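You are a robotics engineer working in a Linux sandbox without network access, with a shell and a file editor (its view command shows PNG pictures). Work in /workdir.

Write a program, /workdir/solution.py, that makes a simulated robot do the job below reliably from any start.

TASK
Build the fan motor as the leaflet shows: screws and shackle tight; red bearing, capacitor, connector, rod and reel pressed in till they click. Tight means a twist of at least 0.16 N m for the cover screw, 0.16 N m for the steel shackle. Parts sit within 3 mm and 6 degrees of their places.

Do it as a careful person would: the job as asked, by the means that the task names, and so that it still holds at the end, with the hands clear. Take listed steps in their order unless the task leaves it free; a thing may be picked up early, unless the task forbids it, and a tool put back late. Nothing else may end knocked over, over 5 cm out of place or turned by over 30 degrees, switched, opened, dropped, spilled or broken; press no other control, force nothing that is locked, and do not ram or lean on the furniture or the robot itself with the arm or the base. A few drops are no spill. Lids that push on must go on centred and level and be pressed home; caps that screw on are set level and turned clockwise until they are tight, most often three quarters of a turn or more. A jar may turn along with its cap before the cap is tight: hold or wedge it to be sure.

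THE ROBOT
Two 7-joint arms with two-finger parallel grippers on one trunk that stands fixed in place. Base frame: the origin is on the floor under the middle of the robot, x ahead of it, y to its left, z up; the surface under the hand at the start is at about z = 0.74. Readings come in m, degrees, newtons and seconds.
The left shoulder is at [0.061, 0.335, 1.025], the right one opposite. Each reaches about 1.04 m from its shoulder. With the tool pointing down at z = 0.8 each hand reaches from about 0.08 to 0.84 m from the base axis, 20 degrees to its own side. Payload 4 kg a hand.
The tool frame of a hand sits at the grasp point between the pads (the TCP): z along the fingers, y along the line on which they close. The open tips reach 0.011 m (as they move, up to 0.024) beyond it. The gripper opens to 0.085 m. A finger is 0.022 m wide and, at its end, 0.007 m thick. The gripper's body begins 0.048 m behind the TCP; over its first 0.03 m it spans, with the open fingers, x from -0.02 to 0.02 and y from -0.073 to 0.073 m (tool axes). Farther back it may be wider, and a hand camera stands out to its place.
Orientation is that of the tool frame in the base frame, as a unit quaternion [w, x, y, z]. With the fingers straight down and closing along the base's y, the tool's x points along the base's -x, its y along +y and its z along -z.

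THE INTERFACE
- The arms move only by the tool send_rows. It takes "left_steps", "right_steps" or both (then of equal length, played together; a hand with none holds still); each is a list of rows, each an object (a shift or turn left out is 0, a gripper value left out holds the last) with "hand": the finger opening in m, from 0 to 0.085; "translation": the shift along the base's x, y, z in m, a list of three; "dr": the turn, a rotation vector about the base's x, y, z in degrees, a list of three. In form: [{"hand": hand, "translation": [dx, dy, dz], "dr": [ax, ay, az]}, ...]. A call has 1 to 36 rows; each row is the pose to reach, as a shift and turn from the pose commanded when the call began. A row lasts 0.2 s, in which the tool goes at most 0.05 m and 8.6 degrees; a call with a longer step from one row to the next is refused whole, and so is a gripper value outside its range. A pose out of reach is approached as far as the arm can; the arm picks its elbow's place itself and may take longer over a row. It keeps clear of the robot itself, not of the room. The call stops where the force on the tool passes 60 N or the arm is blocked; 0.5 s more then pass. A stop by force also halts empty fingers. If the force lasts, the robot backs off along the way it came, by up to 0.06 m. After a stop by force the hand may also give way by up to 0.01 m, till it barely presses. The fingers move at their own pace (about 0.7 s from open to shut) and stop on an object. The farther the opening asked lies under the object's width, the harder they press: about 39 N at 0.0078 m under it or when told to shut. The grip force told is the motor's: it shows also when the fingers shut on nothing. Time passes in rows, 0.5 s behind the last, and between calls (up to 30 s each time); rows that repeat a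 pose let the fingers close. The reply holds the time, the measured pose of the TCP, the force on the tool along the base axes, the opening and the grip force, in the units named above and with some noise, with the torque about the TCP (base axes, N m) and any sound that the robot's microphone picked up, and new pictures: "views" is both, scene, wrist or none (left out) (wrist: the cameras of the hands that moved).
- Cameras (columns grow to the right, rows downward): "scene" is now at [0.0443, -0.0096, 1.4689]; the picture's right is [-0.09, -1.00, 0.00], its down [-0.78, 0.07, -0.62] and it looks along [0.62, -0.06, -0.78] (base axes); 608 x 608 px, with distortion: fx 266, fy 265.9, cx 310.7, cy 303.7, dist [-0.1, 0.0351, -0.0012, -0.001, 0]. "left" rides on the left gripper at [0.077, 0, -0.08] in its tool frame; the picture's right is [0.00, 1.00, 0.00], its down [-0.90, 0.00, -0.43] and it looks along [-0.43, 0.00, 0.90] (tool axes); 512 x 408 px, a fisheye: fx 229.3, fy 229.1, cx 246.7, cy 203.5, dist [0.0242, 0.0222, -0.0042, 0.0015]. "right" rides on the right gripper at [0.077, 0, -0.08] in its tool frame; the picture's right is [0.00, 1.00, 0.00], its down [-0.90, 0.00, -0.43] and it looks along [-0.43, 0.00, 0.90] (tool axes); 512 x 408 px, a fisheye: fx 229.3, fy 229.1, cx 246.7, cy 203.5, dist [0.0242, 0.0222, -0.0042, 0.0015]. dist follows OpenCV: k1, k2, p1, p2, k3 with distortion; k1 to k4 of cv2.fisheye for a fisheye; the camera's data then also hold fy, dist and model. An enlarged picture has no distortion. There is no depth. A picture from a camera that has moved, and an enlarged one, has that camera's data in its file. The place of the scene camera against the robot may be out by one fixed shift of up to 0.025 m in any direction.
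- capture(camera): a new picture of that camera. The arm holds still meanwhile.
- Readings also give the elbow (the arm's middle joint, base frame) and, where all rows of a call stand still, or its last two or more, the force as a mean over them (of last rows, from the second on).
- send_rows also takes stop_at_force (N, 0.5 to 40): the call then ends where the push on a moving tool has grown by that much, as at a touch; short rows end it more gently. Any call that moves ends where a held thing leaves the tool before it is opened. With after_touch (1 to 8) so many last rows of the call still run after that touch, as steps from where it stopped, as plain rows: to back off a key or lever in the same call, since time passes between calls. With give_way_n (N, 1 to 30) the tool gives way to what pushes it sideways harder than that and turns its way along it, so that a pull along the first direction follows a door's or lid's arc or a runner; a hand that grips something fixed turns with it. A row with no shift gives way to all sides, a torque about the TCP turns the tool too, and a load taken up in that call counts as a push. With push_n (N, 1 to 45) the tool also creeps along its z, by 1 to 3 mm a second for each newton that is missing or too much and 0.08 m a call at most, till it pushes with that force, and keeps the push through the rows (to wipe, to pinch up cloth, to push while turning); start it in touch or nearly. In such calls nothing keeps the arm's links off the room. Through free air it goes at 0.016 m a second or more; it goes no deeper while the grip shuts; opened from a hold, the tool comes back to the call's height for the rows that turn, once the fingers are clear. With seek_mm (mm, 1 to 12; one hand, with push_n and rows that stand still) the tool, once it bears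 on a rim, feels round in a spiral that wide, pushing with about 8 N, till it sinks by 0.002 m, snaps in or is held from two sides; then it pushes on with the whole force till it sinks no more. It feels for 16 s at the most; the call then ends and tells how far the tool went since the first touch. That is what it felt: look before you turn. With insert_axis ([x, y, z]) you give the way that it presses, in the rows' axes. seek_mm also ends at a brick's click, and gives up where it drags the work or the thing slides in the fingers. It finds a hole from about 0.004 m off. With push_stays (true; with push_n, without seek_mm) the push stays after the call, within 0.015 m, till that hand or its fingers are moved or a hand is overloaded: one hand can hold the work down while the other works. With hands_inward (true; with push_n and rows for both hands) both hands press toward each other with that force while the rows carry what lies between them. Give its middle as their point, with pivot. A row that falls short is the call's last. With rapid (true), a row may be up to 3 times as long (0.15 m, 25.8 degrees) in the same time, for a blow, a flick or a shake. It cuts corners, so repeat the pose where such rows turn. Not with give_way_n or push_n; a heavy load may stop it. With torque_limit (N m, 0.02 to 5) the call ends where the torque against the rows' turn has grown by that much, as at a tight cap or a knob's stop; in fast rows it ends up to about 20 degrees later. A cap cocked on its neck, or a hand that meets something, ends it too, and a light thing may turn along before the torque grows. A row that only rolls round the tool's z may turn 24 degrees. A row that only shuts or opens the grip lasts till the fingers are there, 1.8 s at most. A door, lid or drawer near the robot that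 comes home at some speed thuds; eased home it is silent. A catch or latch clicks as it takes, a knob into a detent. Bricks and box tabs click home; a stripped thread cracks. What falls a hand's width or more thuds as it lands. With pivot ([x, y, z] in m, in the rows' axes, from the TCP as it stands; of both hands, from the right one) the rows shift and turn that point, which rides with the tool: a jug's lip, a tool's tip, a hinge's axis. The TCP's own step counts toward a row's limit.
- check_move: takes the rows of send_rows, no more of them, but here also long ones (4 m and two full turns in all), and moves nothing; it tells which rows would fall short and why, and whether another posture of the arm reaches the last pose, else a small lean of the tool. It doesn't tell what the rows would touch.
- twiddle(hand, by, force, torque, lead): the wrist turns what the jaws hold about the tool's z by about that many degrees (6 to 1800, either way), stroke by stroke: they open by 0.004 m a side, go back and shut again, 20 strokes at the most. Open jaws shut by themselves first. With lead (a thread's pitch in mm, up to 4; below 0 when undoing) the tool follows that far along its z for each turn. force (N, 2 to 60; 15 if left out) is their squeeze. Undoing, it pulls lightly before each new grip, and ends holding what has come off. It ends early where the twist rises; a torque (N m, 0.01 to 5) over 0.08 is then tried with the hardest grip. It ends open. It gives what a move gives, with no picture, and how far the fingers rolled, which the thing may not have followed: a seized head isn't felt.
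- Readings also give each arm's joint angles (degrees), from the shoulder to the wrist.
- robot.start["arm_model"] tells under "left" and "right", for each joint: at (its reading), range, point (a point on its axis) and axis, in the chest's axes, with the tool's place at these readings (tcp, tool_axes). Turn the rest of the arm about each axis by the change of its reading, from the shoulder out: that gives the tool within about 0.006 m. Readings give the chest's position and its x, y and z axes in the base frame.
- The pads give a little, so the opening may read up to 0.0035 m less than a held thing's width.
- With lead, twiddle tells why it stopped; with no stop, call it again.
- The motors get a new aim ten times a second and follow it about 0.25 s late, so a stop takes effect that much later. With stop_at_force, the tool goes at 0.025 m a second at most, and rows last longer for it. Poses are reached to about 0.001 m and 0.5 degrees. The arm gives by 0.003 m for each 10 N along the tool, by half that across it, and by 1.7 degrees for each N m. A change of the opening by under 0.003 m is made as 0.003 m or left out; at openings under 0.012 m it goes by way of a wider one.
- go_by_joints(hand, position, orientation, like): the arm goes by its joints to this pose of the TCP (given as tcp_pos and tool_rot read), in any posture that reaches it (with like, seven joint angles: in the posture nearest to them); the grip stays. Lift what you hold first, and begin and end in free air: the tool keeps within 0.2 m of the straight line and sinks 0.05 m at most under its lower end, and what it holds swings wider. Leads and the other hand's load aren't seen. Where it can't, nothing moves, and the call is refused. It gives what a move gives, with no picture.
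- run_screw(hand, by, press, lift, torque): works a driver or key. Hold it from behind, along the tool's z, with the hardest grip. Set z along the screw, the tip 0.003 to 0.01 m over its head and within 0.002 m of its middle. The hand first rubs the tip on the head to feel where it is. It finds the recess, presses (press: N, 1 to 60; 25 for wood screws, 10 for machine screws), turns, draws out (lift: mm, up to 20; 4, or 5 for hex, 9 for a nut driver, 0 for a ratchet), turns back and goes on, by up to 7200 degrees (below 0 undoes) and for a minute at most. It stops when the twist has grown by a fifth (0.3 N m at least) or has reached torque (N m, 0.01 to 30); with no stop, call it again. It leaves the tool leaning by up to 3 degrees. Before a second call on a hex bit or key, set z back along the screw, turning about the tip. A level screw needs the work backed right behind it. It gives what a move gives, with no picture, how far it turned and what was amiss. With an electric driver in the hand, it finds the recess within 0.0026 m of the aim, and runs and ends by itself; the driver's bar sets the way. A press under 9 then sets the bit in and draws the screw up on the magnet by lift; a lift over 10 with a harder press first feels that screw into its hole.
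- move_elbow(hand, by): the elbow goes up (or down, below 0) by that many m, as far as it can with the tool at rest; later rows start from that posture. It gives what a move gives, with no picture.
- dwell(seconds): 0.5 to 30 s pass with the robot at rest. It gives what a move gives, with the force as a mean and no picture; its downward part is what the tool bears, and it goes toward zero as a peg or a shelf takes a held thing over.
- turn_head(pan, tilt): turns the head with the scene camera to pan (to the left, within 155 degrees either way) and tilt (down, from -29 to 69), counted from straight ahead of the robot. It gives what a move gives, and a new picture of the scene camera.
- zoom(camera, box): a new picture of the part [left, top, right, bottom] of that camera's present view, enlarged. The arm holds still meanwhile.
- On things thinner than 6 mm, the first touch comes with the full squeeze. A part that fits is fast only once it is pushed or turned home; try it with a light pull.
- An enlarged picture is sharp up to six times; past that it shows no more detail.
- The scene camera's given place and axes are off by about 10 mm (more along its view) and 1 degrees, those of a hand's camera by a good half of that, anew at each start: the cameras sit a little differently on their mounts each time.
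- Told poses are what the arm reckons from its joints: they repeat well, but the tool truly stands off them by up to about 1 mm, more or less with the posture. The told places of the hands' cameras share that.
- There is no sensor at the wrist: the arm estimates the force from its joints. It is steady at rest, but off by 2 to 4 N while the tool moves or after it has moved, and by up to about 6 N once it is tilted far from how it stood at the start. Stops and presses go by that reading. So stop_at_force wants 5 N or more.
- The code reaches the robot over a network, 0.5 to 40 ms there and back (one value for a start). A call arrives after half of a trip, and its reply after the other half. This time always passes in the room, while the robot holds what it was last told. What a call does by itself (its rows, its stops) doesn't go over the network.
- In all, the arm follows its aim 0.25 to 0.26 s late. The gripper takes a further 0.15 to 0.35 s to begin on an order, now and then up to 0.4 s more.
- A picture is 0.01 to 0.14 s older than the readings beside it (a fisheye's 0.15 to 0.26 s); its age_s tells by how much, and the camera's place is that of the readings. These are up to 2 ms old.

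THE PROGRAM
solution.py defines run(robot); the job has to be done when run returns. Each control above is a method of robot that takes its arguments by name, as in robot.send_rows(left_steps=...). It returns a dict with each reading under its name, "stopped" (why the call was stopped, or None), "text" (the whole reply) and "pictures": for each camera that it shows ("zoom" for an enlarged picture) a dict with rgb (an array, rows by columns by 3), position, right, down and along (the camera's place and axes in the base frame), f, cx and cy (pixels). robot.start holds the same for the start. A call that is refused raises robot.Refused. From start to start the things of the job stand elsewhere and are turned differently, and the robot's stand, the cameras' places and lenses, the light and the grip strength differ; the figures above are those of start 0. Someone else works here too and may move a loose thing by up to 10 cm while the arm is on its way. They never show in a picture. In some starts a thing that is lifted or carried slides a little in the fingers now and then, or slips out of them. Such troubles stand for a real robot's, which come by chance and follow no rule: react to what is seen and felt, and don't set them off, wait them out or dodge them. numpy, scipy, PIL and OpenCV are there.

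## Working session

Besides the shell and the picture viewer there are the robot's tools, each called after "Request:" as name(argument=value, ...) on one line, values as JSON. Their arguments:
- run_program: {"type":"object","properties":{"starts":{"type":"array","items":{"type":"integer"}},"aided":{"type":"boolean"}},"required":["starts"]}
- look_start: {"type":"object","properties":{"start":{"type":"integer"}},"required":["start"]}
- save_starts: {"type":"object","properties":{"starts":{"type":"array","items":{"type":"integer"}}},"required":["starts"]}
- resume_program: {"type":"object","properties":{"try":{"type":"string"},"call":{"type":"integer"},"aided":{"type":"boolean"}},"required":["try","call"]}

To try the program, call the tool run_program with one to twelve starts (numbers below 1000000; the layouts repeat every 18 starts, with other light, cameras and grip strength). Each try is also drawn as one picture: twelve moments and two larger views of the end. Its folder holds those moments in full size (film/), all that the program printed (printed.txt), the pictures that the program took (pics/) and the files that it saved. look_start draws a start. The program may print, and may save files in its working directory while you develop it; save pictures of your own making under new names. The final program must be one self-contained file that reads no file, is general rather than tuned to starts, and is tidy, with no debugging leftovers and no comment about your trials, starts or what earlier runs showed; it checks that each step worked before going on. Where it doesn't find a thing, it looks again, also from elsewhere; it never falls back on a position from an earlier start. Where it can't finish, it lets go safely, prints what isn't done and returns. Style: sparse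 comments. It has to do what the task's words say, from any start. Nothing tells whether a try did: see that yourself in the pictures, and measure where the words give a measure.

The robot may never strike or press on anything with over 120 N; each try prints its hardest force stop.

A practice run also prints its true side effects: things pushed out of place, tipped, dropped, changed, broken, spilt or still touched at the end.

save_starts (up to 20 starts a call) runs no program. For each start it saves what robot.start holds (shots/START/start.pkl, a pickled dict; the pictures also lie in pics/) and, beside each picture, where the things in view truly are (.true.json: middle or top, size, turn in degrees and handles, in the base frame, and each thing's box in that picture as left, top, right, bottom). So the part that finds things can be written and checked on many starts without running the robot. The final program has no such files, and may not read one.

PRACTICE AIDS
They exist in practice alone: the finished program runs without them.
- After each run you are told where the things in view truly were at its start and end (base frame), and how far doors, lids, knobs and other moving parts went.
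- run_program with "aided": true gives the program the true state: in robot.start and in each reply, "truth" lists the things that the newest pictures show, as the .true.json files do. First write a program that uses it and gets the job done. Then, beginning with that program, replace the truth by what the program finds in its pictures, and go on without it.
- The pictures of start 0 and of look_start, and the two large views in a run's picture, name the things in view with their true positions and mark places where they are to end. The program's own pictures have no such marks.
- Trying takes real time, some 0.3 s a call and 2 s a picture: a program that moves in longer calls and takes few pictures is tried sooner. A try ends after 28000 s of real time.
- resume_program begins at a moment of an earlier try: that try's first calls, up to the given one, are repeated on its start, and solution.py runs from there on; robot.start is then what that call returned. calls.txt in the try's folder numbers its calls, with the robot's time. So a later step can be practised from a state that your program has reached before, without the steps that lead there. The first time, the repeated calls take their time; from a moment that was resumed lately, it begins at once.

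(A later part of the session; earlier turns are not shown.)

```bash
cd /workdir; wc -l src/*.py; cat src/d_arm.py
```

```text
   219 src/a_geom.py
   116 src/b_parts.py
   252 src/c_vision.py
   233 src/d_arm.py
   105 src/e_bench.py
   236 src/f_find.py
   281 src/g_plan.py
   231 src/h_look.py
   224 src/i_hands.py
   457 src/j_job.py
  2354 total
# ---------------------------------------------------------------- arms

class Trouble(Exception):
    """A step did not work."""


DOWN = np.diag([-1.0, 1.0, -1.0])
UPPER_ARM, FOREARM, WRIST_TO_TCP = 421.0, 314.0, 309.5
GIVE = 0.3  # millimetres a newton
Posture = namedtuple("Posture", "elbow wrist distance bend roll")


def tool_turn(yaw, pointing=-Z):
    return swing(-Z, pointing) @ turn(Z, yaw) @ DOWN


def tool_yaw(R):
    return bearing_of((swing(R[:, 2], -Z) @ R @ DOWN)[:, 0])


def between(start, goal, by, count):
    """Poses from start to goal, turning by that much about the vertical."""
    yaw = tool_yaw(start.R)
    return [Pose(start.p + share * (goal.p - start.p),
                 tool_turn(yaw + share * by, start.R[:, 2] + share * (goal.R[:, 2] - start.R[:, 2])))
            for share in np.linspace(0, 1, count + 1)]


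def lens_matrix(lens):
    return np.array([[lens["f"], 0, lens["cx"]], [0, lens.get("fy", lens["f"]), lens["cy"]], [0, 0, 1]])


def window(lens, local, radius):
    """The box of a camera's picture that holds a ball, given in the camera's frame."""
    middle, half = local[:2] / local[2], radius / local[2] * np.hypot(1, local[:2] / local[2])
    rim = np.c_[middle + half * np.array([(-1, 0), (0, -1), (1, 0), (0, 1)]), np.ones(4)]
    project = cv2.fisheye.projectPoints if lens.get("model") == "fisheye" else cv2.projectPoints
    pixels = project(rim[None], np.zeros(3), np.zeros(3), lens_matrix(lens), np.array(lens.get("dist", np.zeros(4)), float))[0]
    size = np.array(lens["rgb"].shape[1::-1])
    corners = np.clip(pixels.reshape(4, 2)[[0, 1, 2, 3], [0, 1, 0, 1]], 0, np.tile(size, 2))
    if local[2] < 10 or min(corners[2:] - corners[:2]) < 12:
        raise Trouble("the place is out of the camera's view")
    return [int(round(c)) for c in corners]


class Arm:
    def __init__(self, robot, side, readings):
        self.robot, self.side, self.readings = robot, side, readings
        self.sign = 1 if side == "left" else -1
        self.lens = robot.start["pictures"][side]
        self.lens_pose = self.pose.inv() @ View(self.lens).told
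        self.mount, self.tint = Pose(), 0
        self.aim = self.pose
        self.clicks = 0
        self.load = None
        model = robot.start["arm_model"][side]
        self.shoulder = (np.array(model["point"][1]) + robot.start["chest position"]) * 1000
        self.roll_sign = -np.sign(np.dot(model["axis"][6], model["tool_axes"][2]))
        self.room = 450
        self.park = Pose((330, 450 * self.sign, 1080), tool_turn(180 + 30 * self.sign))

    def read(self, name):
        return np.array(self.readings[f"{self.side}_{name}"], float)

    @property
    def pose(self):
        return Pose(self.read("tcp_pos") * 1000, Rotation.from_quat(np.roll(self.read("tool_rot"), -1)).as_matrix())

    @property
    def width(self):
        return float(self.read("gripper_width")) * 1000

    @property
    def roll(self):
        """The last joint's angle, counted like the tool's yaw."""
        return self.roll_sign * self.read("joint angles")[6]

    @property
    def parked(self):
        return norm(self.aim.p - self.park.p) < 20

    @property
    def holds_from_behind(self):
        return self.load is not None and self.load.name == "driver" and self.load.pose.R[2, 2] < -0.7

    @property
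    def camera(self):
        """The camera's pose in the tool's frame."""
        return self.lens_pose @ self.mount

    def call(self, name, **arguments):
        try:
            reply = getattr(self.robot, name)(**arguments)
        except self.robot.Refused as refusal:
            raise Trouble(f"{name} was refused: {refusal}")
        self.readings.update(reply)
        log_call(self, name, arguments, reply)  #dev
        heard = " ".join(line for line in reply["text"].splitlines() if line.startswith("heard"))
        self.clicks += heard.count("snap") + heard.count("click") - heard.count("pop")
        return reply

    def posture(self, R, p):
        """The arm with its elbow up, for poses of the tool."""
        wrist = p - WRIST_TO_TCP * R[..., 2]
        distance = np.linalg.norm(wrist - self.shoulder, axis=-1, keepdims=True)
        along = (wrist - self.shoulder) / distance
        out = (UPPER_ARM ** 2 - FOREARM ** 2 + distance ** 2) / (2 * distance)
        up = np.sqrt(np.maximum(UPPER_ARM ** 2 - out ** 2, 0)) * unit(Z - along * along[..., 2:])
        elbow = self.shoulder + out * along + up
        x, y, z = np.moveaxis(np.einsum("...i,...ij->...j", unit(wrist - elbow), R), -1, 0)
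        return Posture(elbow, wrist, distance[..., 0], np.degrees(np.arccos(np.clip(z, -1, 1))), np.degrees(np.arctan2(y, x)))

    def strain(self, R, p):
        """How awkward tool poses are for this arm; infinite if out of reach."""
        _, wrist, distance, bend, roll = self.posture(R, p)
        reached = (distance > 262) & (distance < 720) & (bend > 10) & (bend < 110) & (abs(roll) < 155)
        reached &= (-250 < self.sign * wrist[..., 1]) & (self.sign * wrist[..., 1] < self.room)
        strain = (roll / 125) ** 4 + ((distance - 490) / 210) ** 6 + (bend / 105) ** 8 + (np.maximum(30 - bend, 0) / 7) ** 2
        return np.where(reached, strain, np.inf)

    def eased(self, pose, pivot):
        """The pose, leant about a point if the arm is too short for it."""
        _, wrist, distance, *_ = self.posture(pose.R, pose.p)
        nearer = wrist + 1.08 * max(distance - 720, 0) * unit(flat(self.shoulder - wrist))
        return pose.turned(swing(wrist - pivot, nearer - pivot), pivot)

    def raise_elbow(self):
        """The elbow drifts sideways as the hand turns; on top it is clear of the room."""
        if norm(self.read("elbow") * 1000 - self.posture(self.pose.R, self.pose.p).elbow) > 55:
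            self.call("move_elbow", hand=self.side, by=0.3)

    def unflip(self):
        """A way that passes close by the wrist's straight posture can leave it bent the other way."""
        if self.read("joint angles")[5] < 0:
            self.send(between(self.aim, self.aim.at_height(1080), 0, 12)[1:])
            rotation = Rotation.from_matrix(tool_turn(180 - 14 * self.sign))
            self.call("go_by_joints", hand=self.side, position=[0.4, 0.25 * self.sign, 1.1],
                      orientation=np.roll(rotation.as_quat(), 1).tolist(), like=[0, 0, 0, 100, 0, 80, 0])
            self.aim = self.pose
            log("unflipped", self.read("joint angles"))  #dev

    def route(self, goals, step=45, swivel=7.5, start=None):
        """Poses through the goals, turning the way round that the wrist allows."""
        poses, at = [], start or self.aim
        roll = self.posture(at.R, at.p).roll
        if start is None:
            roll = self.roll + wrap(roll - self.roll)
        for goal in goals:
            by = wrap(tool_yaw(goal.R) - tool_yaw(at.R))
            roll += wrap(np.diff([self.posture(q.R, q.p).roll for q in between(at, goal, by, 8)])).sum()
            if abs(roll) > 180 and abs(by) > 25 or abs(roll) > 215:
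                by, roll = by + wrap(roll) - roll, wrap(roll)
            samples = between(at, goal, by, 12)
            turning = 12 * max(norm(rotvec(b.R @ a.R.T)) for a, b in zip(samples, samples[1:]))
            poses += between(at, goal, by, int(np.ceil(max(norm(goal.p - at.p) / step, turning / swivel, 1))))[1:]
            at = goal
        return poses

    def rows(self, poses, width=None):
        hand = {} if width is None else {"hand": float(np.clip(width, 0, 85)) / 1000}
        return {self.side + "_steps": [{"translation": ((q.p - self.aim.p) / 1000).tolist(),
                                        "dr": rotvec(q.R @ self.aim.R.T).tolist(), **hand} for q in poses]}

    def reaches(self, goals):
        try:
            return "every row is in reach" in self.call("check_move", **self.rows(self.route(goals, 400, 50)))["text"]
        except Trouble:
            return False

    def send(self, poses, width=None, **options):
        reply = self.call("send_rows", **self.rows(poses, width), **options)
        astray = norm(self.pose.p - poses[-1].p) > 15 or norm(rotvec(self.pose.R @ poses[-1].R.T)) > 6
        self.aim = self.pose if reply["stopped"] or astray else poses[-1]
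        if "push_n" in options:
            self.aim = self.pose - GIVE * max(self.read("wrist_force")[2], 0) * Z
        return reply

    def move(self, *goals, width=None, step=45):
        far = norm(goals[-1].p - self.aim.p) > 10
        for corners in (goals, goals[-1:]):
            poses = self.route(corners, step) + [goals[-1]]
            drift = np.cumsum([angle(a.R[:, 2], b.R[:, 2]) / 27 + norm(rotvec(b.R @ a.R.T)) / 150 + 1 / 32
                               for a, b in zip([self.aim] + poses, poses)])
            for _, stage in itertools.groupby(zip(drift.astype(int), poses), key=lambda pair: pair[0]):
                first, *rest = (pose for _, pose in stage)
                stopped = self.send(self.route([first], 49, 8.4) + rest, width)["stopped"]
                if stopped:
                    raise Trouble(f"the {self.side} arm stopped: {stopped}")
                if drift[-1] > 0.6:
                    self.raise_elbow()
            if not far or norm(self.pose.p - goals[-1].p) < 3:
                return
            log("    off", self.pose.p - goals[-1].p)  #dev
            self.aim = self.pose
        if norm(self.pose.p - goals[-1].p) > 8:
            raise Trouble(f"the {self.side} arm fell short")

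    def feel(self, goal, force=7):
        """Moves slowly toward a pose till the hand touches something; returns the way that is left."""
        self.send((self.route([goal], 5) + [goal])[:36], stop_at_force=force)
        return norm(goal.p - self.pose.p)

    def push(self, force):
        """Pushes straight down from a touch. The arm gives outward under a load, which the rows make up for."""
        way = GIVE * Z + 0.13 * unit(flat(self.aim.p - self.shoulder))
        for _ in range(3):
            missing, clicks = force - self.read("wrist_force")[2], self.clicks
            if missing > 2:
                self.send([self.aim - share * missing * way for share in (0.3, 0.6, 0.8, 1, 1, 1)])
            if self.clicks != clicks:
                break

    def settle(self, goal, lift=1.0):
        """Reaches a pose closely: a fading sway frees the joints from sticking."""
        for _ in range(3):
            fading = [goal.turned(turn(Z, 0.4 * a), goal.p) + np.multiply((1, 1, lift), a)
                      for a in (1.6, -1.3, 1, -0.75, 0.5, -0.25, 0, 0)]
            self.send(self.route([goal], 20)[:-1] + fading)
            self.aim = self.pose
            if norm(self.pose.p - goal.p) < 0.35:
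                break

    def grip(self, width):
        self.send([self.aim], width)

    def seeing(self, eye, R):
        """The tool's pose that puts the camera at a point."""
        return Pose(eye - R @ self.camera.p, R)

    def view(self, point, radius):
        local = (self.pose @ self.camera).inv()(point)
        reply = self.call("zoom", camera=self.side, box=window(self.lens, local, radius))
        return View(reply["pictures"]["zoom"], self.mount, self.pose(hand_triangles(self.width)), self.tint)
```

```bash
cd /workdir; cat src/j_job.py
```

```text
# ---------------------------------------------------------------- the job

# Seats are poses on the host. Entries are heights over the seat at which a part meets a narrow fit; it may be let
# go as high as drop, and a part that clicks in stands as high as proud before that.
Step = namedtuple("Step", "name host seats entries drop proud", defaults=(0, 0))
SCREW_TRAVEL, SHACKLE_TRAVEL = 5, 5
LOWER_STEPS = [
    Step("red bearing", "base", [Pose(4 * Z)], (5,), drop=3.2, proud=3),
    Step("ring", "base", [Pose(22 * Z)], (7,), drop=5),
    Step("stator", "base", [Pose(5.5 * Z)], (16, 8.5)),
    Step("spacer", "stator", [Pose(34.4 * Z)], (60,)),
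    Step("blue bearing", "stator", [Pose(42.4 * Z)], (52,)),
    Step("cover", "base", [Pose(29 * Z)], (10, 1)),
    *(Step(name, "cover", EARS, (7,), drop=0.5) for name in SCREWS),
]
UPPER_STEPS = [
    Step("bracket", "stator", [Pose(53.5 * Z)], (41,)),
    *(Step(name, "bracket", [Pose((0, POCKETS[name], 9.3))], (4,), proud=2) for name in ("connector", "capacitor")),
    Step("rod", "stator", [Pose(73 * Z)], (21.5,), proud=5),
    Step("canopy", "rod", [Pose(-14.5 * Z)], (97,), drop=26),
    Step("shackle", "rod", [Pose(125.5 * Z)], (13,), proud=SHACKLE_TRAVEL),
    Step("reel", "shackle", [Pose((-18, 0, 39.5), ON_SIDE)], (28,), proud=3),
]
STEPS = {step.name: step for step in LOWER_STEPS + UPPER_STEPS}
TIGHT = 0.3  # the growth of the torque at which a stroke ends, in newton metres


def misfit(name, pose, seat):
    """How far a part is from a seat, in shares of what may pass."""
    shift = pose(SHAPES[name].middle) - seat(SHAPES[name].middle)
    tilt = min(angle(pose.R[:, 2], way * seat.R[:, 2]) for way in ((1, -1) if name == "reel" else (1,)))
    count = len(SYMMETRIES[name])
    spin = abs(wrap(pose.yaw - seat.yaw, 360 / count)) if count < 24 and name != "shackle" else 0
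    limits = {"cover": (3.8, 2, 4, 1.5, 0.9), "ring": (3.2, 2.2, 4, 3.5, 5), **dict.fromkeys(SCREWS, (3, 1.7, 8, 15, 5))}
    limits = limits.get(name, (4, 2.5, 4, 9 if SHAPES[name].radius < 25 else 5, 5))
    return max(np.divide((norm(flat(shift)), shift[2], -shift[2], tilt, spin), limits))


class Job(Hands):
    def __init__(self, robot):
        super().__init__(robot)
        self.home, self.presses = set(), Counter()
        self.untight, self.driver_rest, self.driver_grasp = list(SCREWS), None, None

    def seats(self, step):
        seats = [self.places[step.host] @ seat for seat in step.seats]
        return [seat for seat in seats if step.name not in SCREWS
                or all(norm(seat.p - self.places[name].p) > 20 for name in SCREWS if name in self.mounted)]

    def attempt(self, what, action, tries):
        """Repeats an action till it reports that it is done, emptying the hands after each mishap."""
        for _ in range(tries):
            checkpoint(self, what)  #dev
            try:
                if action():
                    return
            except Trouble as trouble:
                print(f"{what}: {trouble}")
                log("TROUBLE", what, trouble)  #dev
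                self.clear_hands()
        raise Trouble(f"{what} did not succeed")

    def clear_hands(self, keep_driver=True):
        for arm in sorted(self.arms, key=lambda arm: arm.load is not None):
            for _ in range(2):
                with contextlib.suppress(Trouble):
                    self.recover(arm, keep_driver)
                    if self.other(arm).load:
                        self.park(arm)
                    break

    def mount(self, step):
        """Takes a part one move nearer to its seat; True once it is seen to sit there."""
        name = step.name
        if len(self.failed[name]) % 4 == 3:
            self.places.pop(name, None)
        self.locate(name, self.seats(step), step.host)
        arm = self.arm_for(self.places[name](SHAPES[name].middle))
        home = name in self.home or not step.proud
        pose = self.places[name] - (0 if home else step.proud / 2) * Z
        seat = min(self.seats(step), key=lambda seat: misfit(name, pose, seat))
        log("misfit", name, misfit(name, pose, seat), pose.p - seat.p, pose.tilt, pose.yaw - seat.yaw, home)  #dev
        in_place = misfit(name, pose, seat) <= (1.5 if name in self.home else 1)
        if in_place and home:
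            self.places[name] = Pose(seat.p, turn(Z, pose.yaw)) if name in ("cover", "bracket", "shackle") else seat
            self.mounted.append(name)
            return True
        self.home.discard(name)
        clicks = self.clicks()
        if not in_place or name == "shackle":
            handicaps = [0.6 * (other is not arm) for other in self.arms]
            plan = self.plan_move(name, self.seats(step), step.drop, step.entries[0], handicaps)
            log("plan", plan.name, plan.arm.side, plan.final, plan.width, plan.grasp.p, (plan.start @ plan.grasp).R[:, 2], *([(plan.target @ plan.grasp).R[:, 2], plan.target.p] if plan.target else ["ROUGH"]))  #dev
            arm = plan.arm
            self.pick(plan)
            if not plan.final:
                self.relay(plan)
                return False
            if not in_place:
                self.lift(arm)
                clicks = self.clicks()
                seat = self.insert(arm, step, self.places[step.host].inv() @ plan.target)
            if name == "shackle":
                self.screw_on_shackle(arm)
                self.home.add(name)
                return False
            self.release(arm, seat)
        if step.proud and self.clicks() == clicks:
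            self.press(arm, name, seat)
            self.presses[name] += 1
        if self.clicks() > clicks or self.presses[name] > 2:
            self.home.add(name)
        return False

    def clicks(self):
        return sum(arm.clicks for arm in self.arms)

    def insert(self, arm, step, on_host):
        """Lowers the load into a seat on its host, and returns that seat."""
        shape = SHAPES[step.name]
        large = shape.radius > 55 and step.name != "rod"
        for _ in range(3):
            seat, ground = self.places[step.host] @ on_host, self.bench.relief()
            tool = seat @ arm.load.pose.inv()
            aside = -0.9 * shape.high[1] * large * flat(tool.R[:, 0])
            over = 18 + max(step.entries[0], *(-ground.widened(6).gap(seat(shape.skin) + shift) for shift in (aside, 0)))
            self.travel(arm, tool + aside + over * Z)
            self.measure_motor(arm)
            if step.host != "cover" and (step.host != "base" or not large):
                middle = (self.places[step.host] @ on_host)(shape.middle)
                self.measure(arm, step.host, np.r_[middle[:2], self.bench.relief().widened(6).at(middle)], 32)
            self.gauge(arm)
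            if (self.lower_screw(arm, on_host) if step.name in SCREWS
                    else self.lower(arm, step, self.places[step.host] @ on_host @ arm.load.pose.inv(), over)):
                return self.places[step.host] @ on_host
            arm.move(arm.aim.at_height(tool.p[2] + over), step=15)
        raise Trouble(f"the {step.name} does not go into its place")

    def lower(self, arm, step, tool, over):
        hand_down = -clearance(self.bench.relief(FLANKED.get(step.name)), tool.R, tool.p, arm.load.width, 0.5)[0]
        if hand_down > step.drop + 1.5:
            raise Trouble(f"the fingers are in the way of the {step.name}")
        end, enough = max(hand_down - 0.5, -3), max(hand_down * (step.drop > 1), step.proud, 0) + 1.8
        arm.move(tool + over * Z, tool + (step.entries[0] + 6) * Z, step=15)
        for entry, below in zip(step.entries, step.entries[1:] + (None,)):
            arm.settle(tool + (entry + 3) * Z)
            log("  settled", arm.pose.p - tool.p, rotvec(arm.pose.R @ tool.R.T), *told(self, step.name, arm.pose @ arm.load.pose, step.host))  #dev
            height, limit = (end, enough) if below is None else (below + 3, below + 4.5)
            for force, seek in ((7, 0), (11, 0), (0, 3), (11, 0), (0, 2), (11, 0)):
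                if force:
                    arm.feel(arm.aim.at_height(tool.p[2] + height), force)
                else:
                    reply = arm.send([arm.aim] * 4, push_n=12, seek_mm=seek, insert_axis=[0, 0, -1])
                    log("  seek", reply["text"].split("\n")[0], reply["stopped"])  #dev
                log("  lowered", force, arm.pose.p - tool.p, height, limit, arm.read("wrist_force"))  #dev
                if not self.holds(arm):
                    raise Trouble(f"the {step.name} has left the fingers")
                if arm.pose.p[2] - tool.p[2] < limit:
                    break
            else:
                return False
        if step.proud and hand_down < -1 and step.name != "shackle":
            touching = arm.aim
            arm.push(24)
            log("  pushed", arm.pose.p - tool.p, arm.read("wrist_force"), arm.clicks)  #dev
            arm.move(touching.at_height(arm.pose.p[2] - 1), step=3)
        return True

    def sound_ear(self, arm, on_cover, along):
        """Touches an ear beside its hole with the screw's foot, which tells how far that is from the camera."""
        seat, load = self.places["cover"] @ on_cover + 6 * along, arm.load
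        arm.move(seat @ load.pose.inv() + 22 * Z, seat @ load.pose.inv() + 12 * Z, step=15)
        arm.feel(seat @ load.pose.inv() + 2 * Z)
        high, ray = arm.pose(load.pose.p)[2] - seat.p[2] - 7, load.pose.p - arm.camera.p
        log("  sounded", high, arm.read("wrist_force"), *told(self, load.name, arm.pose @ load.pose))  #dev
        arm.move(arm.aim + 5 * Z)
        held = load.pose - ray * np.clip(high, -3.5, 3.5) * (abs(high) < 4.3) / min(arm.pose.R[2] @ ray, -0.4 * norm(ray))
        arm.load = load._replace(pose=held, pictured=held)

    def lower_screw(self, arm, on_cover):
        name, ground, cover = arm.load.name, self.bench.relief(), self.places["cover"]
        out = unit(flat(cover(on_cover.p) - cover.p))
        along, skewed = np.cross(Z, out), EAR_RADIUS * np.radians(wrap(self.places["base"].yaw - cover.yaw, 120))

        def hand_down(seat):
            tool = cover @ seat @ arm.load.pose.inv()
            return -clearance(ground, tool.R, tool.p, arm.load.width, 2)[0] if arm.strain(tool.R, tool.p) < 9 else np.inf

        spun = [(on_cover @ Pose(R=turn(Z, a)), abs(a) / 45) for a in spread(*range(10, 91, 10))]
        on_cover = min(spun, key=lambda option: max(hand_down(option[0]), 0.7) + option[1])[0]
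        enough = max(hand_down(on_cover), 1.4) + 0.5
        if enough > 5:
            raise Trouble("the fingers are in the way of the screw")
        self.sound_ear(arm, on_cover, along)
        arm.settle(cover @ on_cover @ arm.load.pose.inv() + 15 * Z)
        self.gauge(arm)
        self.measure(arm, "cover", cover(on_cover.p) + 7 * Z, 14)
        tool = self.places["cover"] @ on_cover @ arm.load.pose.inv()
        arm.settle(tool + 9.5 * Z, lift=0.5)
        hops = [a * along + b * out for a in spread(0.9, 1.8) for b in spread(0.8)]
        for hop in hops[:1] + sorted(hops[1:], key=lambda hop: norm(hop - skewed * along))[:9]:
            if hop.any():
                arm.move(arm.aim.at_height(tool.p[2] + 4.7), tool + hop + 4.7 * Z, tool + hop + 4.3 * Z)
            for force in (7, 11):
                arm.feel(arm.aim.at_height(tool.p[2] - 1.5), force)
                height = arm.pose.p[2] - tool.p[2]
                log("  hop", hop @ along, hop @ out, skewed, arm.pose.p - tool.p, enough, arm.read("wrist_force"))  #dev
                if height < enough:
                    self.home |= {name} if height < 1.9 else set()
                    return True
            if height > 5.5:
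                break
        return False

    def press(self, arm, name, seat):
        """Presses a part home with the shut fingers."""
        top = np.r_[seat(SHAPES[name].middle)[:2], seat(SHAPES[name].corners)[:, 2].max()]
        ground, clicks = self.bench.relief(name), self.clicks()
        tools = [Pose(top + finger_tip(0) * Z, tool_turn(tool_yaw(arm.aim.R) + a)) for a in spread(*range(15, 181, 15))]
        tool = next((q for q in tools if clearance(ground, q.R, q.p, 0, 0, slack=2)[0] > 2 and arm.reaches([q])), None)
        if tool is None:
            raise Trouble(f"the fingers cannot press the {name}")
        self.travel(arm, tool + 14 * Z, 0)
        arm.settle(tool + 9 * Z)
        arm.feel(tool - 3 * Z)
        log("  on top", arm.pose.p - tool.p)  #dev
        for force in (25, 42):
            arm.push(force)
            log("  pressed", arm.pose.p - tool.p, arm.read("wrist_force"), self.clicks() - clicks)  #dev
            if self.clicks() > clicks:
                break
        arm.move(tool, tool + 45 * Z, step=20)
        arm.grip(50)

    # ------------------------------------------------------------ the shackle

    def hold_rod(self, arm):
        """Takes the rod from the side, below the other hand, so that it cannot turn."""
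        rod = self.places["rod"]
        turns = [tool_turn(-arm.sign * a, turn(Z, -arm.sign * a) @ unit((1, 0, -dip))) for a in range(30, 121, 15) for dip in (0.2, 0.35)]
        tools = sorted((Pose(rod(93 * Z) - 10 * R[:, 2], R) for R in turns), key=lambda q: arm.strain(q.R, q.p) - q.R[2, 2])
        for tool in tools:
            back = tool.R[:, 2]
            if arm.reaches([Pose(tool.p - 170 * back, arm.park.R).at_height(1060), tool - 170 * back, tool]):
                break
        else:
            raise Trouble("the other hand does not reach the rod")
        arm.move(Pose(tool.p - 170 * back, arm.park.R).at_height(1060), tool - 170 * back, tool - 70 * back, width=50)
        view = self.sight(arm, "rod", rod(100 * Z), 40)
        tool += refine([view], SHAPES["rod"], rod, 4, (1e3, 1e3, 1e3, 0.1, 0.1, 1e3)).p - rod.p
        arm.move(tool, step=20)
        arm.settle(tool)
        arm.grip(0)
        log("  rod held", arm.width, arm.read("wrist_force"), back, arm.read("joint angles"))  #dev

    def wind_shackle(self, arm):
        """Turns the shackle clockwise, with a new grip after each stroke, till the torque ends two in a row."""
        start = arm.pose @ arm.load.pose
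        axis, width, stops = start.p, arm.load.width, 0
        for _ in range(16):
            by = np.clip(arm.roll + 125, 8, 270)
            rows = [arm.aim.turned(turn(Z, -a), axis) - (0.8 + 1.75 * a / 360) * Z for a in np.linspace(0, by, int(by / 8) + 2)]
            stopped = arm.send(rows + rows[-1:], torque_limit=0.9 * TIGHT)["stopped"]
            log("  stroke", by, (arm.pose @ arm.load.pose).p - start.p, stopped and stopped[:40], arm.read("wrist_force"), arm.read("torque")[2], arm.roll, *told(self, "shackle", arm.pose @ arm.load.pose))  #dev
            stops = stops + 1 if "torque" in (stopped or "") else 0
            if stops == 2:
                return
            held = arm.pose + flat(axis - arm.pose(arm.load.pose.p))
            arm.send([held], 56)
            if arm.roll < -55:
                arm.send([held.turned(turn(Z, a), axis) for a in np.linspace(7.5, 180, 24)])
            arm.grip(0)
            if not width - 3.6 < arm.width < width + 3:
                raise Trouble("the shackle has left the stud")
        raise Trouble("the shackle does not get tight")

    def screw_on_shackle(self, arm):
        holder = self.other(arm)
        try:
            self.hold_rod(holder)
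            self.wind_shackle(arm)
        finally:
            if not holder.parked:
                holder.grip(50)
                holder.move(holder.aim - 170 * holder.aim.R[:, 2])
                holder.move(Pose(holder.aim.p, holder.park.R).at_height(1060), holder.park)
            self.release(arm)

    # ------------------------------------------------------------ the screws

    def hand_over(self, giver, toward, grasp=None):
        """Passes the screwdriver to the other hand, which takes it with this grasp or else from behind."""
        taker, shape, axis = self.other(giver), SHAPES["driver"], unit((0, toward, 1))
        R = tool_turn(90 * toward, axis * (1, 1, -1)) @ GRASPS["driver"].R[0].T
        planned = Pose(self.bench.board((-40, -170 * toward, 230)) - 124 * axis, R)
        grasp = grasp or Pose(180 * Z, R.T @ tool_turn(180, -axis))
        self.travel(giver, planned @ giver.load.pose.inv())
        driver, R = giver.pose @ giver.load.pose, R @ grasp.R
        tool = planned @ grasp + driver(grasp.p[2] * Z) - planned(grasp.p[2] * Z)
        for back, reach in ((130, 0), (55, 5), (15, 2)):
            taker.move(tool - back * R[:, 2], width=56)
            if not reach:
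                continue
            view = taker.view(driver(140 * Z), 60).around(driver(140 * Z), 120, [giver.pose(hand_triangles(giver.width))])
            found = refine([view], shape, driver, reach, (0.3, 0.3, 1e3, 0.1, 0.1, 3), driver.R, 9)
            log("  handover", found(grasp.p) - driver(grasp.p), support([view], shape, found))  #dev
            keep("handover", view, [("driver", found)], before=driver)  #dev
            tool += found(grasp.p[2] * Z) - driver(grasp.p[2] * Z)
            driver = found
        taker.settle(tool)
        taker.grip(0)
        log("  taken", taker.width, taker.read("wrist_force"), giver.read("wrist_force"))  #dev
        if not 22 < taker.width < 36 or not self.holds(giver):
            raise Trouble("the other hand missed the screwdriver")
        giver.grip(56)
        held = taker.pose.inv() @ driver
        giver.load, taker.load = None, Load("driver", taker.width, held, held)
        giver.move(giver.aim - 110 * giver.aim.R[:, 2])
        giver.move(Pose(giver.aim.p, tool_turn(tool_yaw(giver.aim.R))) + 60 * giver.sign * Y, giver.park)
        return taker

    def aim_driver(self, arm, name):
        """Finds the driver's tip, by a touch on the cover and by sight, and returns the middle of the screw's head."""
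        cover = self.places["cover"]
        head = self.places[name](SHAPES[name].high[2] * Z)
        R = tool_turn(bearing_of(head - arm.shoulder) + 180)
        plain = cover.p + 46 * turn(Z, 15) @ unit(flat(head - cover.p)) + 24.2 * Z
        self.travel(arm, arm.eased(Pose(plain + 16 * Z - R @ arm.load.pose.p, R), plain + 16 * Z))
        if not self.holds(arm) or arm.feel(arm.aim - 32 * Z) < 1:
            raise Trouble("the screwdriver is not where it was in the fingers")
        held = arm.load.pose @ Pose((plain[2] - arm.pose(arm.load.pose.p)[2]) * Z)
        log("  sounded", held.p - arm.load.pose.p, arm.read("wrist_force"))  #dev
        arm.move(arm.aim + 7 * Z)
        view = arm.view(arm.pose(held(8 * Z)), 26)
        held = arm.pose.inv() @ fit_driver(view, arm.pose @ held, arm.pose.p)
        arm.load = arm.load._replace(pose=held, pictured=held)
        log("  tip", held.p)  #dev
        keep("tip", view, [("driver", arm.pose @ held)])  #dev
        arm.move(arm.eased(Pose(head + 24 * Z - R @ held.p, R), head + 24 * Z))
        self.measure_motor(arm)
        self.measure(arm, name, self.places[name](14 * Z), 20)
        return self.places[name](SHAPES[name].high[2] * Z)

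    def drive(self, arm, name):
        """Turns a screw in till the torque ends two strokes in a row; False if the bit needs setting in anew."""
        head = self.aim_driver(arm, name)
        tip, upright = arm.load.pose.p, swing(arm.load.pose.R[:, 2], -Z)
        first = tool_yaw(arm.pose.R) + 136 - arm.roll
        level = self.places["cover"].p[2] + EARS[0].p[2] + SHAPES[name].high[2]

        def at(turned, z):
            R, point = tool_turn(first - turned) @ upright, np.r_[head[:2], z]
            return arm.eased(Pose(point - R @ tip, R), point)

        arm.move(at(0, level + 8))
        arm.settle(at(0, head[2] + 3))
        arm.feel(at(0, level - 9), 6)
        depths, start, stops = [arm.pose(tip)[2]], 0, 0
        log("  on head", arm.pose(tip) - head, depths[0] - level, arm.roll, arm.read("wrist_force"))  #dev
        arm.move(arm.aim + 4 * Z)
        arm.settle(at(0, depths[0] + 3), lift=0.5)
        while stops < 2 and (len(depths) < 5 or stops or depths[-1] < depths[-4] - 0.6):
            z = min(depths) - (5.5 if depths[1:] else 7)
            arm.send([at(start, z + above) for above in (5, 2.5, 0, 0)])
            stroke = np.linspace(start, 272.4, int((272.4 - start) / 8.4) + 2)[1:]
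            stopped = arm.send([at(a, z - 0.002 * (a - start)) for a in stroke], torque_limit=TIGHT)["stopped"]
            turned = wrap(first - tool_yaw(arm.pose.R @ upright.T) - 135) + 135
            log("  stroke", arm.pose(tip) - head, arm.pose(tip)[2] - level, turned, arm.read("wrist_force"), arm.read("torque")[2], arm.roll, stopped and stopped[:60], *told(self, name, self.places[name])[-1:])  #dev
            if arm.pose(tip)[2] < max(z + 1, level - 12) or not self.holds(arm):
                break
            depths.append(arm.pose(tip)[2])
            stops = stops + 1 if "torque" in (stopped or "") else 0
            start, above = (turned + 8) % 90 - 10, depths[-1] + 6
            back = np.linspace(turned - 1, start, int((turned - start) / 8.4) + 2)
            arm.send([at(turned - 1, above - 3)] + [at(a, above) for a in back])
        arm.move(arm.aim + 25 * Z, step=15)
        sunk = np.clip(level - min(depths) - 2.5, 0, SCREW_TRAVEL)
        self.places[name] = self.places[name].at_height(level - SHAPES[name].high[2] - sunk)
        log("  driven", stops, min(depths) - level)  #dev
        return stops == 2 and sunk > SCREW_TRAVEL - 1.7

    def take_driver(self):
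        """Picks the screwdriver up from the side, with a hand whose fellow reaches all the screws."""
        self.locate("driver")
        rest = self.driver_rest or levelled("driver", self.places["driver"])
        hovering = np.array([self.places["cover"](ear.p) + 200 * Z for ear in EARS])
        handicaps = [30 * (self.other(arm).posture(DOWN, hovering).distance.max() > 745) for arm in self.arms]
        plan = self.plan_move("driver", [rest], 0, 0, handicaps)
        log("plan driver", plan.arm.side, plan.final, handicaps, (plan.start @ plan.grasp).R[:, 2])  #dev
        self.pick(plan)
        self.driver_rest, self.driver_grasp = rest, plan.grasp
        if not plan.final:
            self.relay(plan)
            raise Trouble("the screwdriver needs another grip")
        self.lift(plan.arm)
        return plan.arm

    def holder(self):
        return next((arm for arm in self.arms if arm.load), None)

    def drive_screws(self):
        arm = self.holder() or self.take_driver()
        if not arm.holds_from_behind:
            arm = self.hand_over(arm, -arm.sign)
        for name in list(self.untight):
            if any(self.drive(arm, name) for _ in range(4)):
                self.untight.remove(name)
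        return True

    def stow_driver(self):
        """Takes the screwdriver one move nearer to where it lay; True once it is seen there."""
        arm, rest = self.holder(), self.driver_rest
        if arm is None:
            self.locate("driver")
            pose, middle = self.places["driver"], SHAPES["driver"].middle
            if norm(pose(middle) - rest(middle)) < 25 and angle(pose.R[:, 2], rest.R[:, 2]) < 14:
                return True
            arm = self.take_driver()
        if arm.holds_from_behind:
            arm = self.hand_over(arm, arm.sign, self.driver_grasp)
        self.put_down(arm, rest)
        return False

    def fit(self, steps):
        for step in steps:
            if step.name not in self.mounted:
                self.attempt(f"fitting the {step.name}", lambda: self.mount(step), 14)

    def build(self):
        self.begin()
        for _ in range(3):
            self.fit(LOWER_STEPS)
            try:
                self.attempt("tightening the screws", self.drive_screws, 5)
            finally:
                if self.driver_rest:
                    self.attempt("laying the screwdriver back", self.stow_driver, 7)
            if not self.untight:
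                return self.fit(UPPER_STEPS)
            self.mounted = [name for name in self.mounted if name not in self.untight]
            self.home -= set(self.untight)
        raise Trouble("the screws do not get tight")


def run(robot):
    job = Job(robot)
    try:
        job.build()
        print("The fan motor is built.")
    except Trouble as trouble:
        missing = [name for name in STEPS if name not in job.mounted]
        print(f"Giving up: {trouble}. Not fitted: {', '.join(missing)}. Not tight: {', '.join(job.untight) or 'nothing'}.")
    if job.bench:
        job.clear_hands(keep_driver=False)
        for arm in job.arms:
            with contextlib.suppress(Trouble):
                job.park(arm)
```

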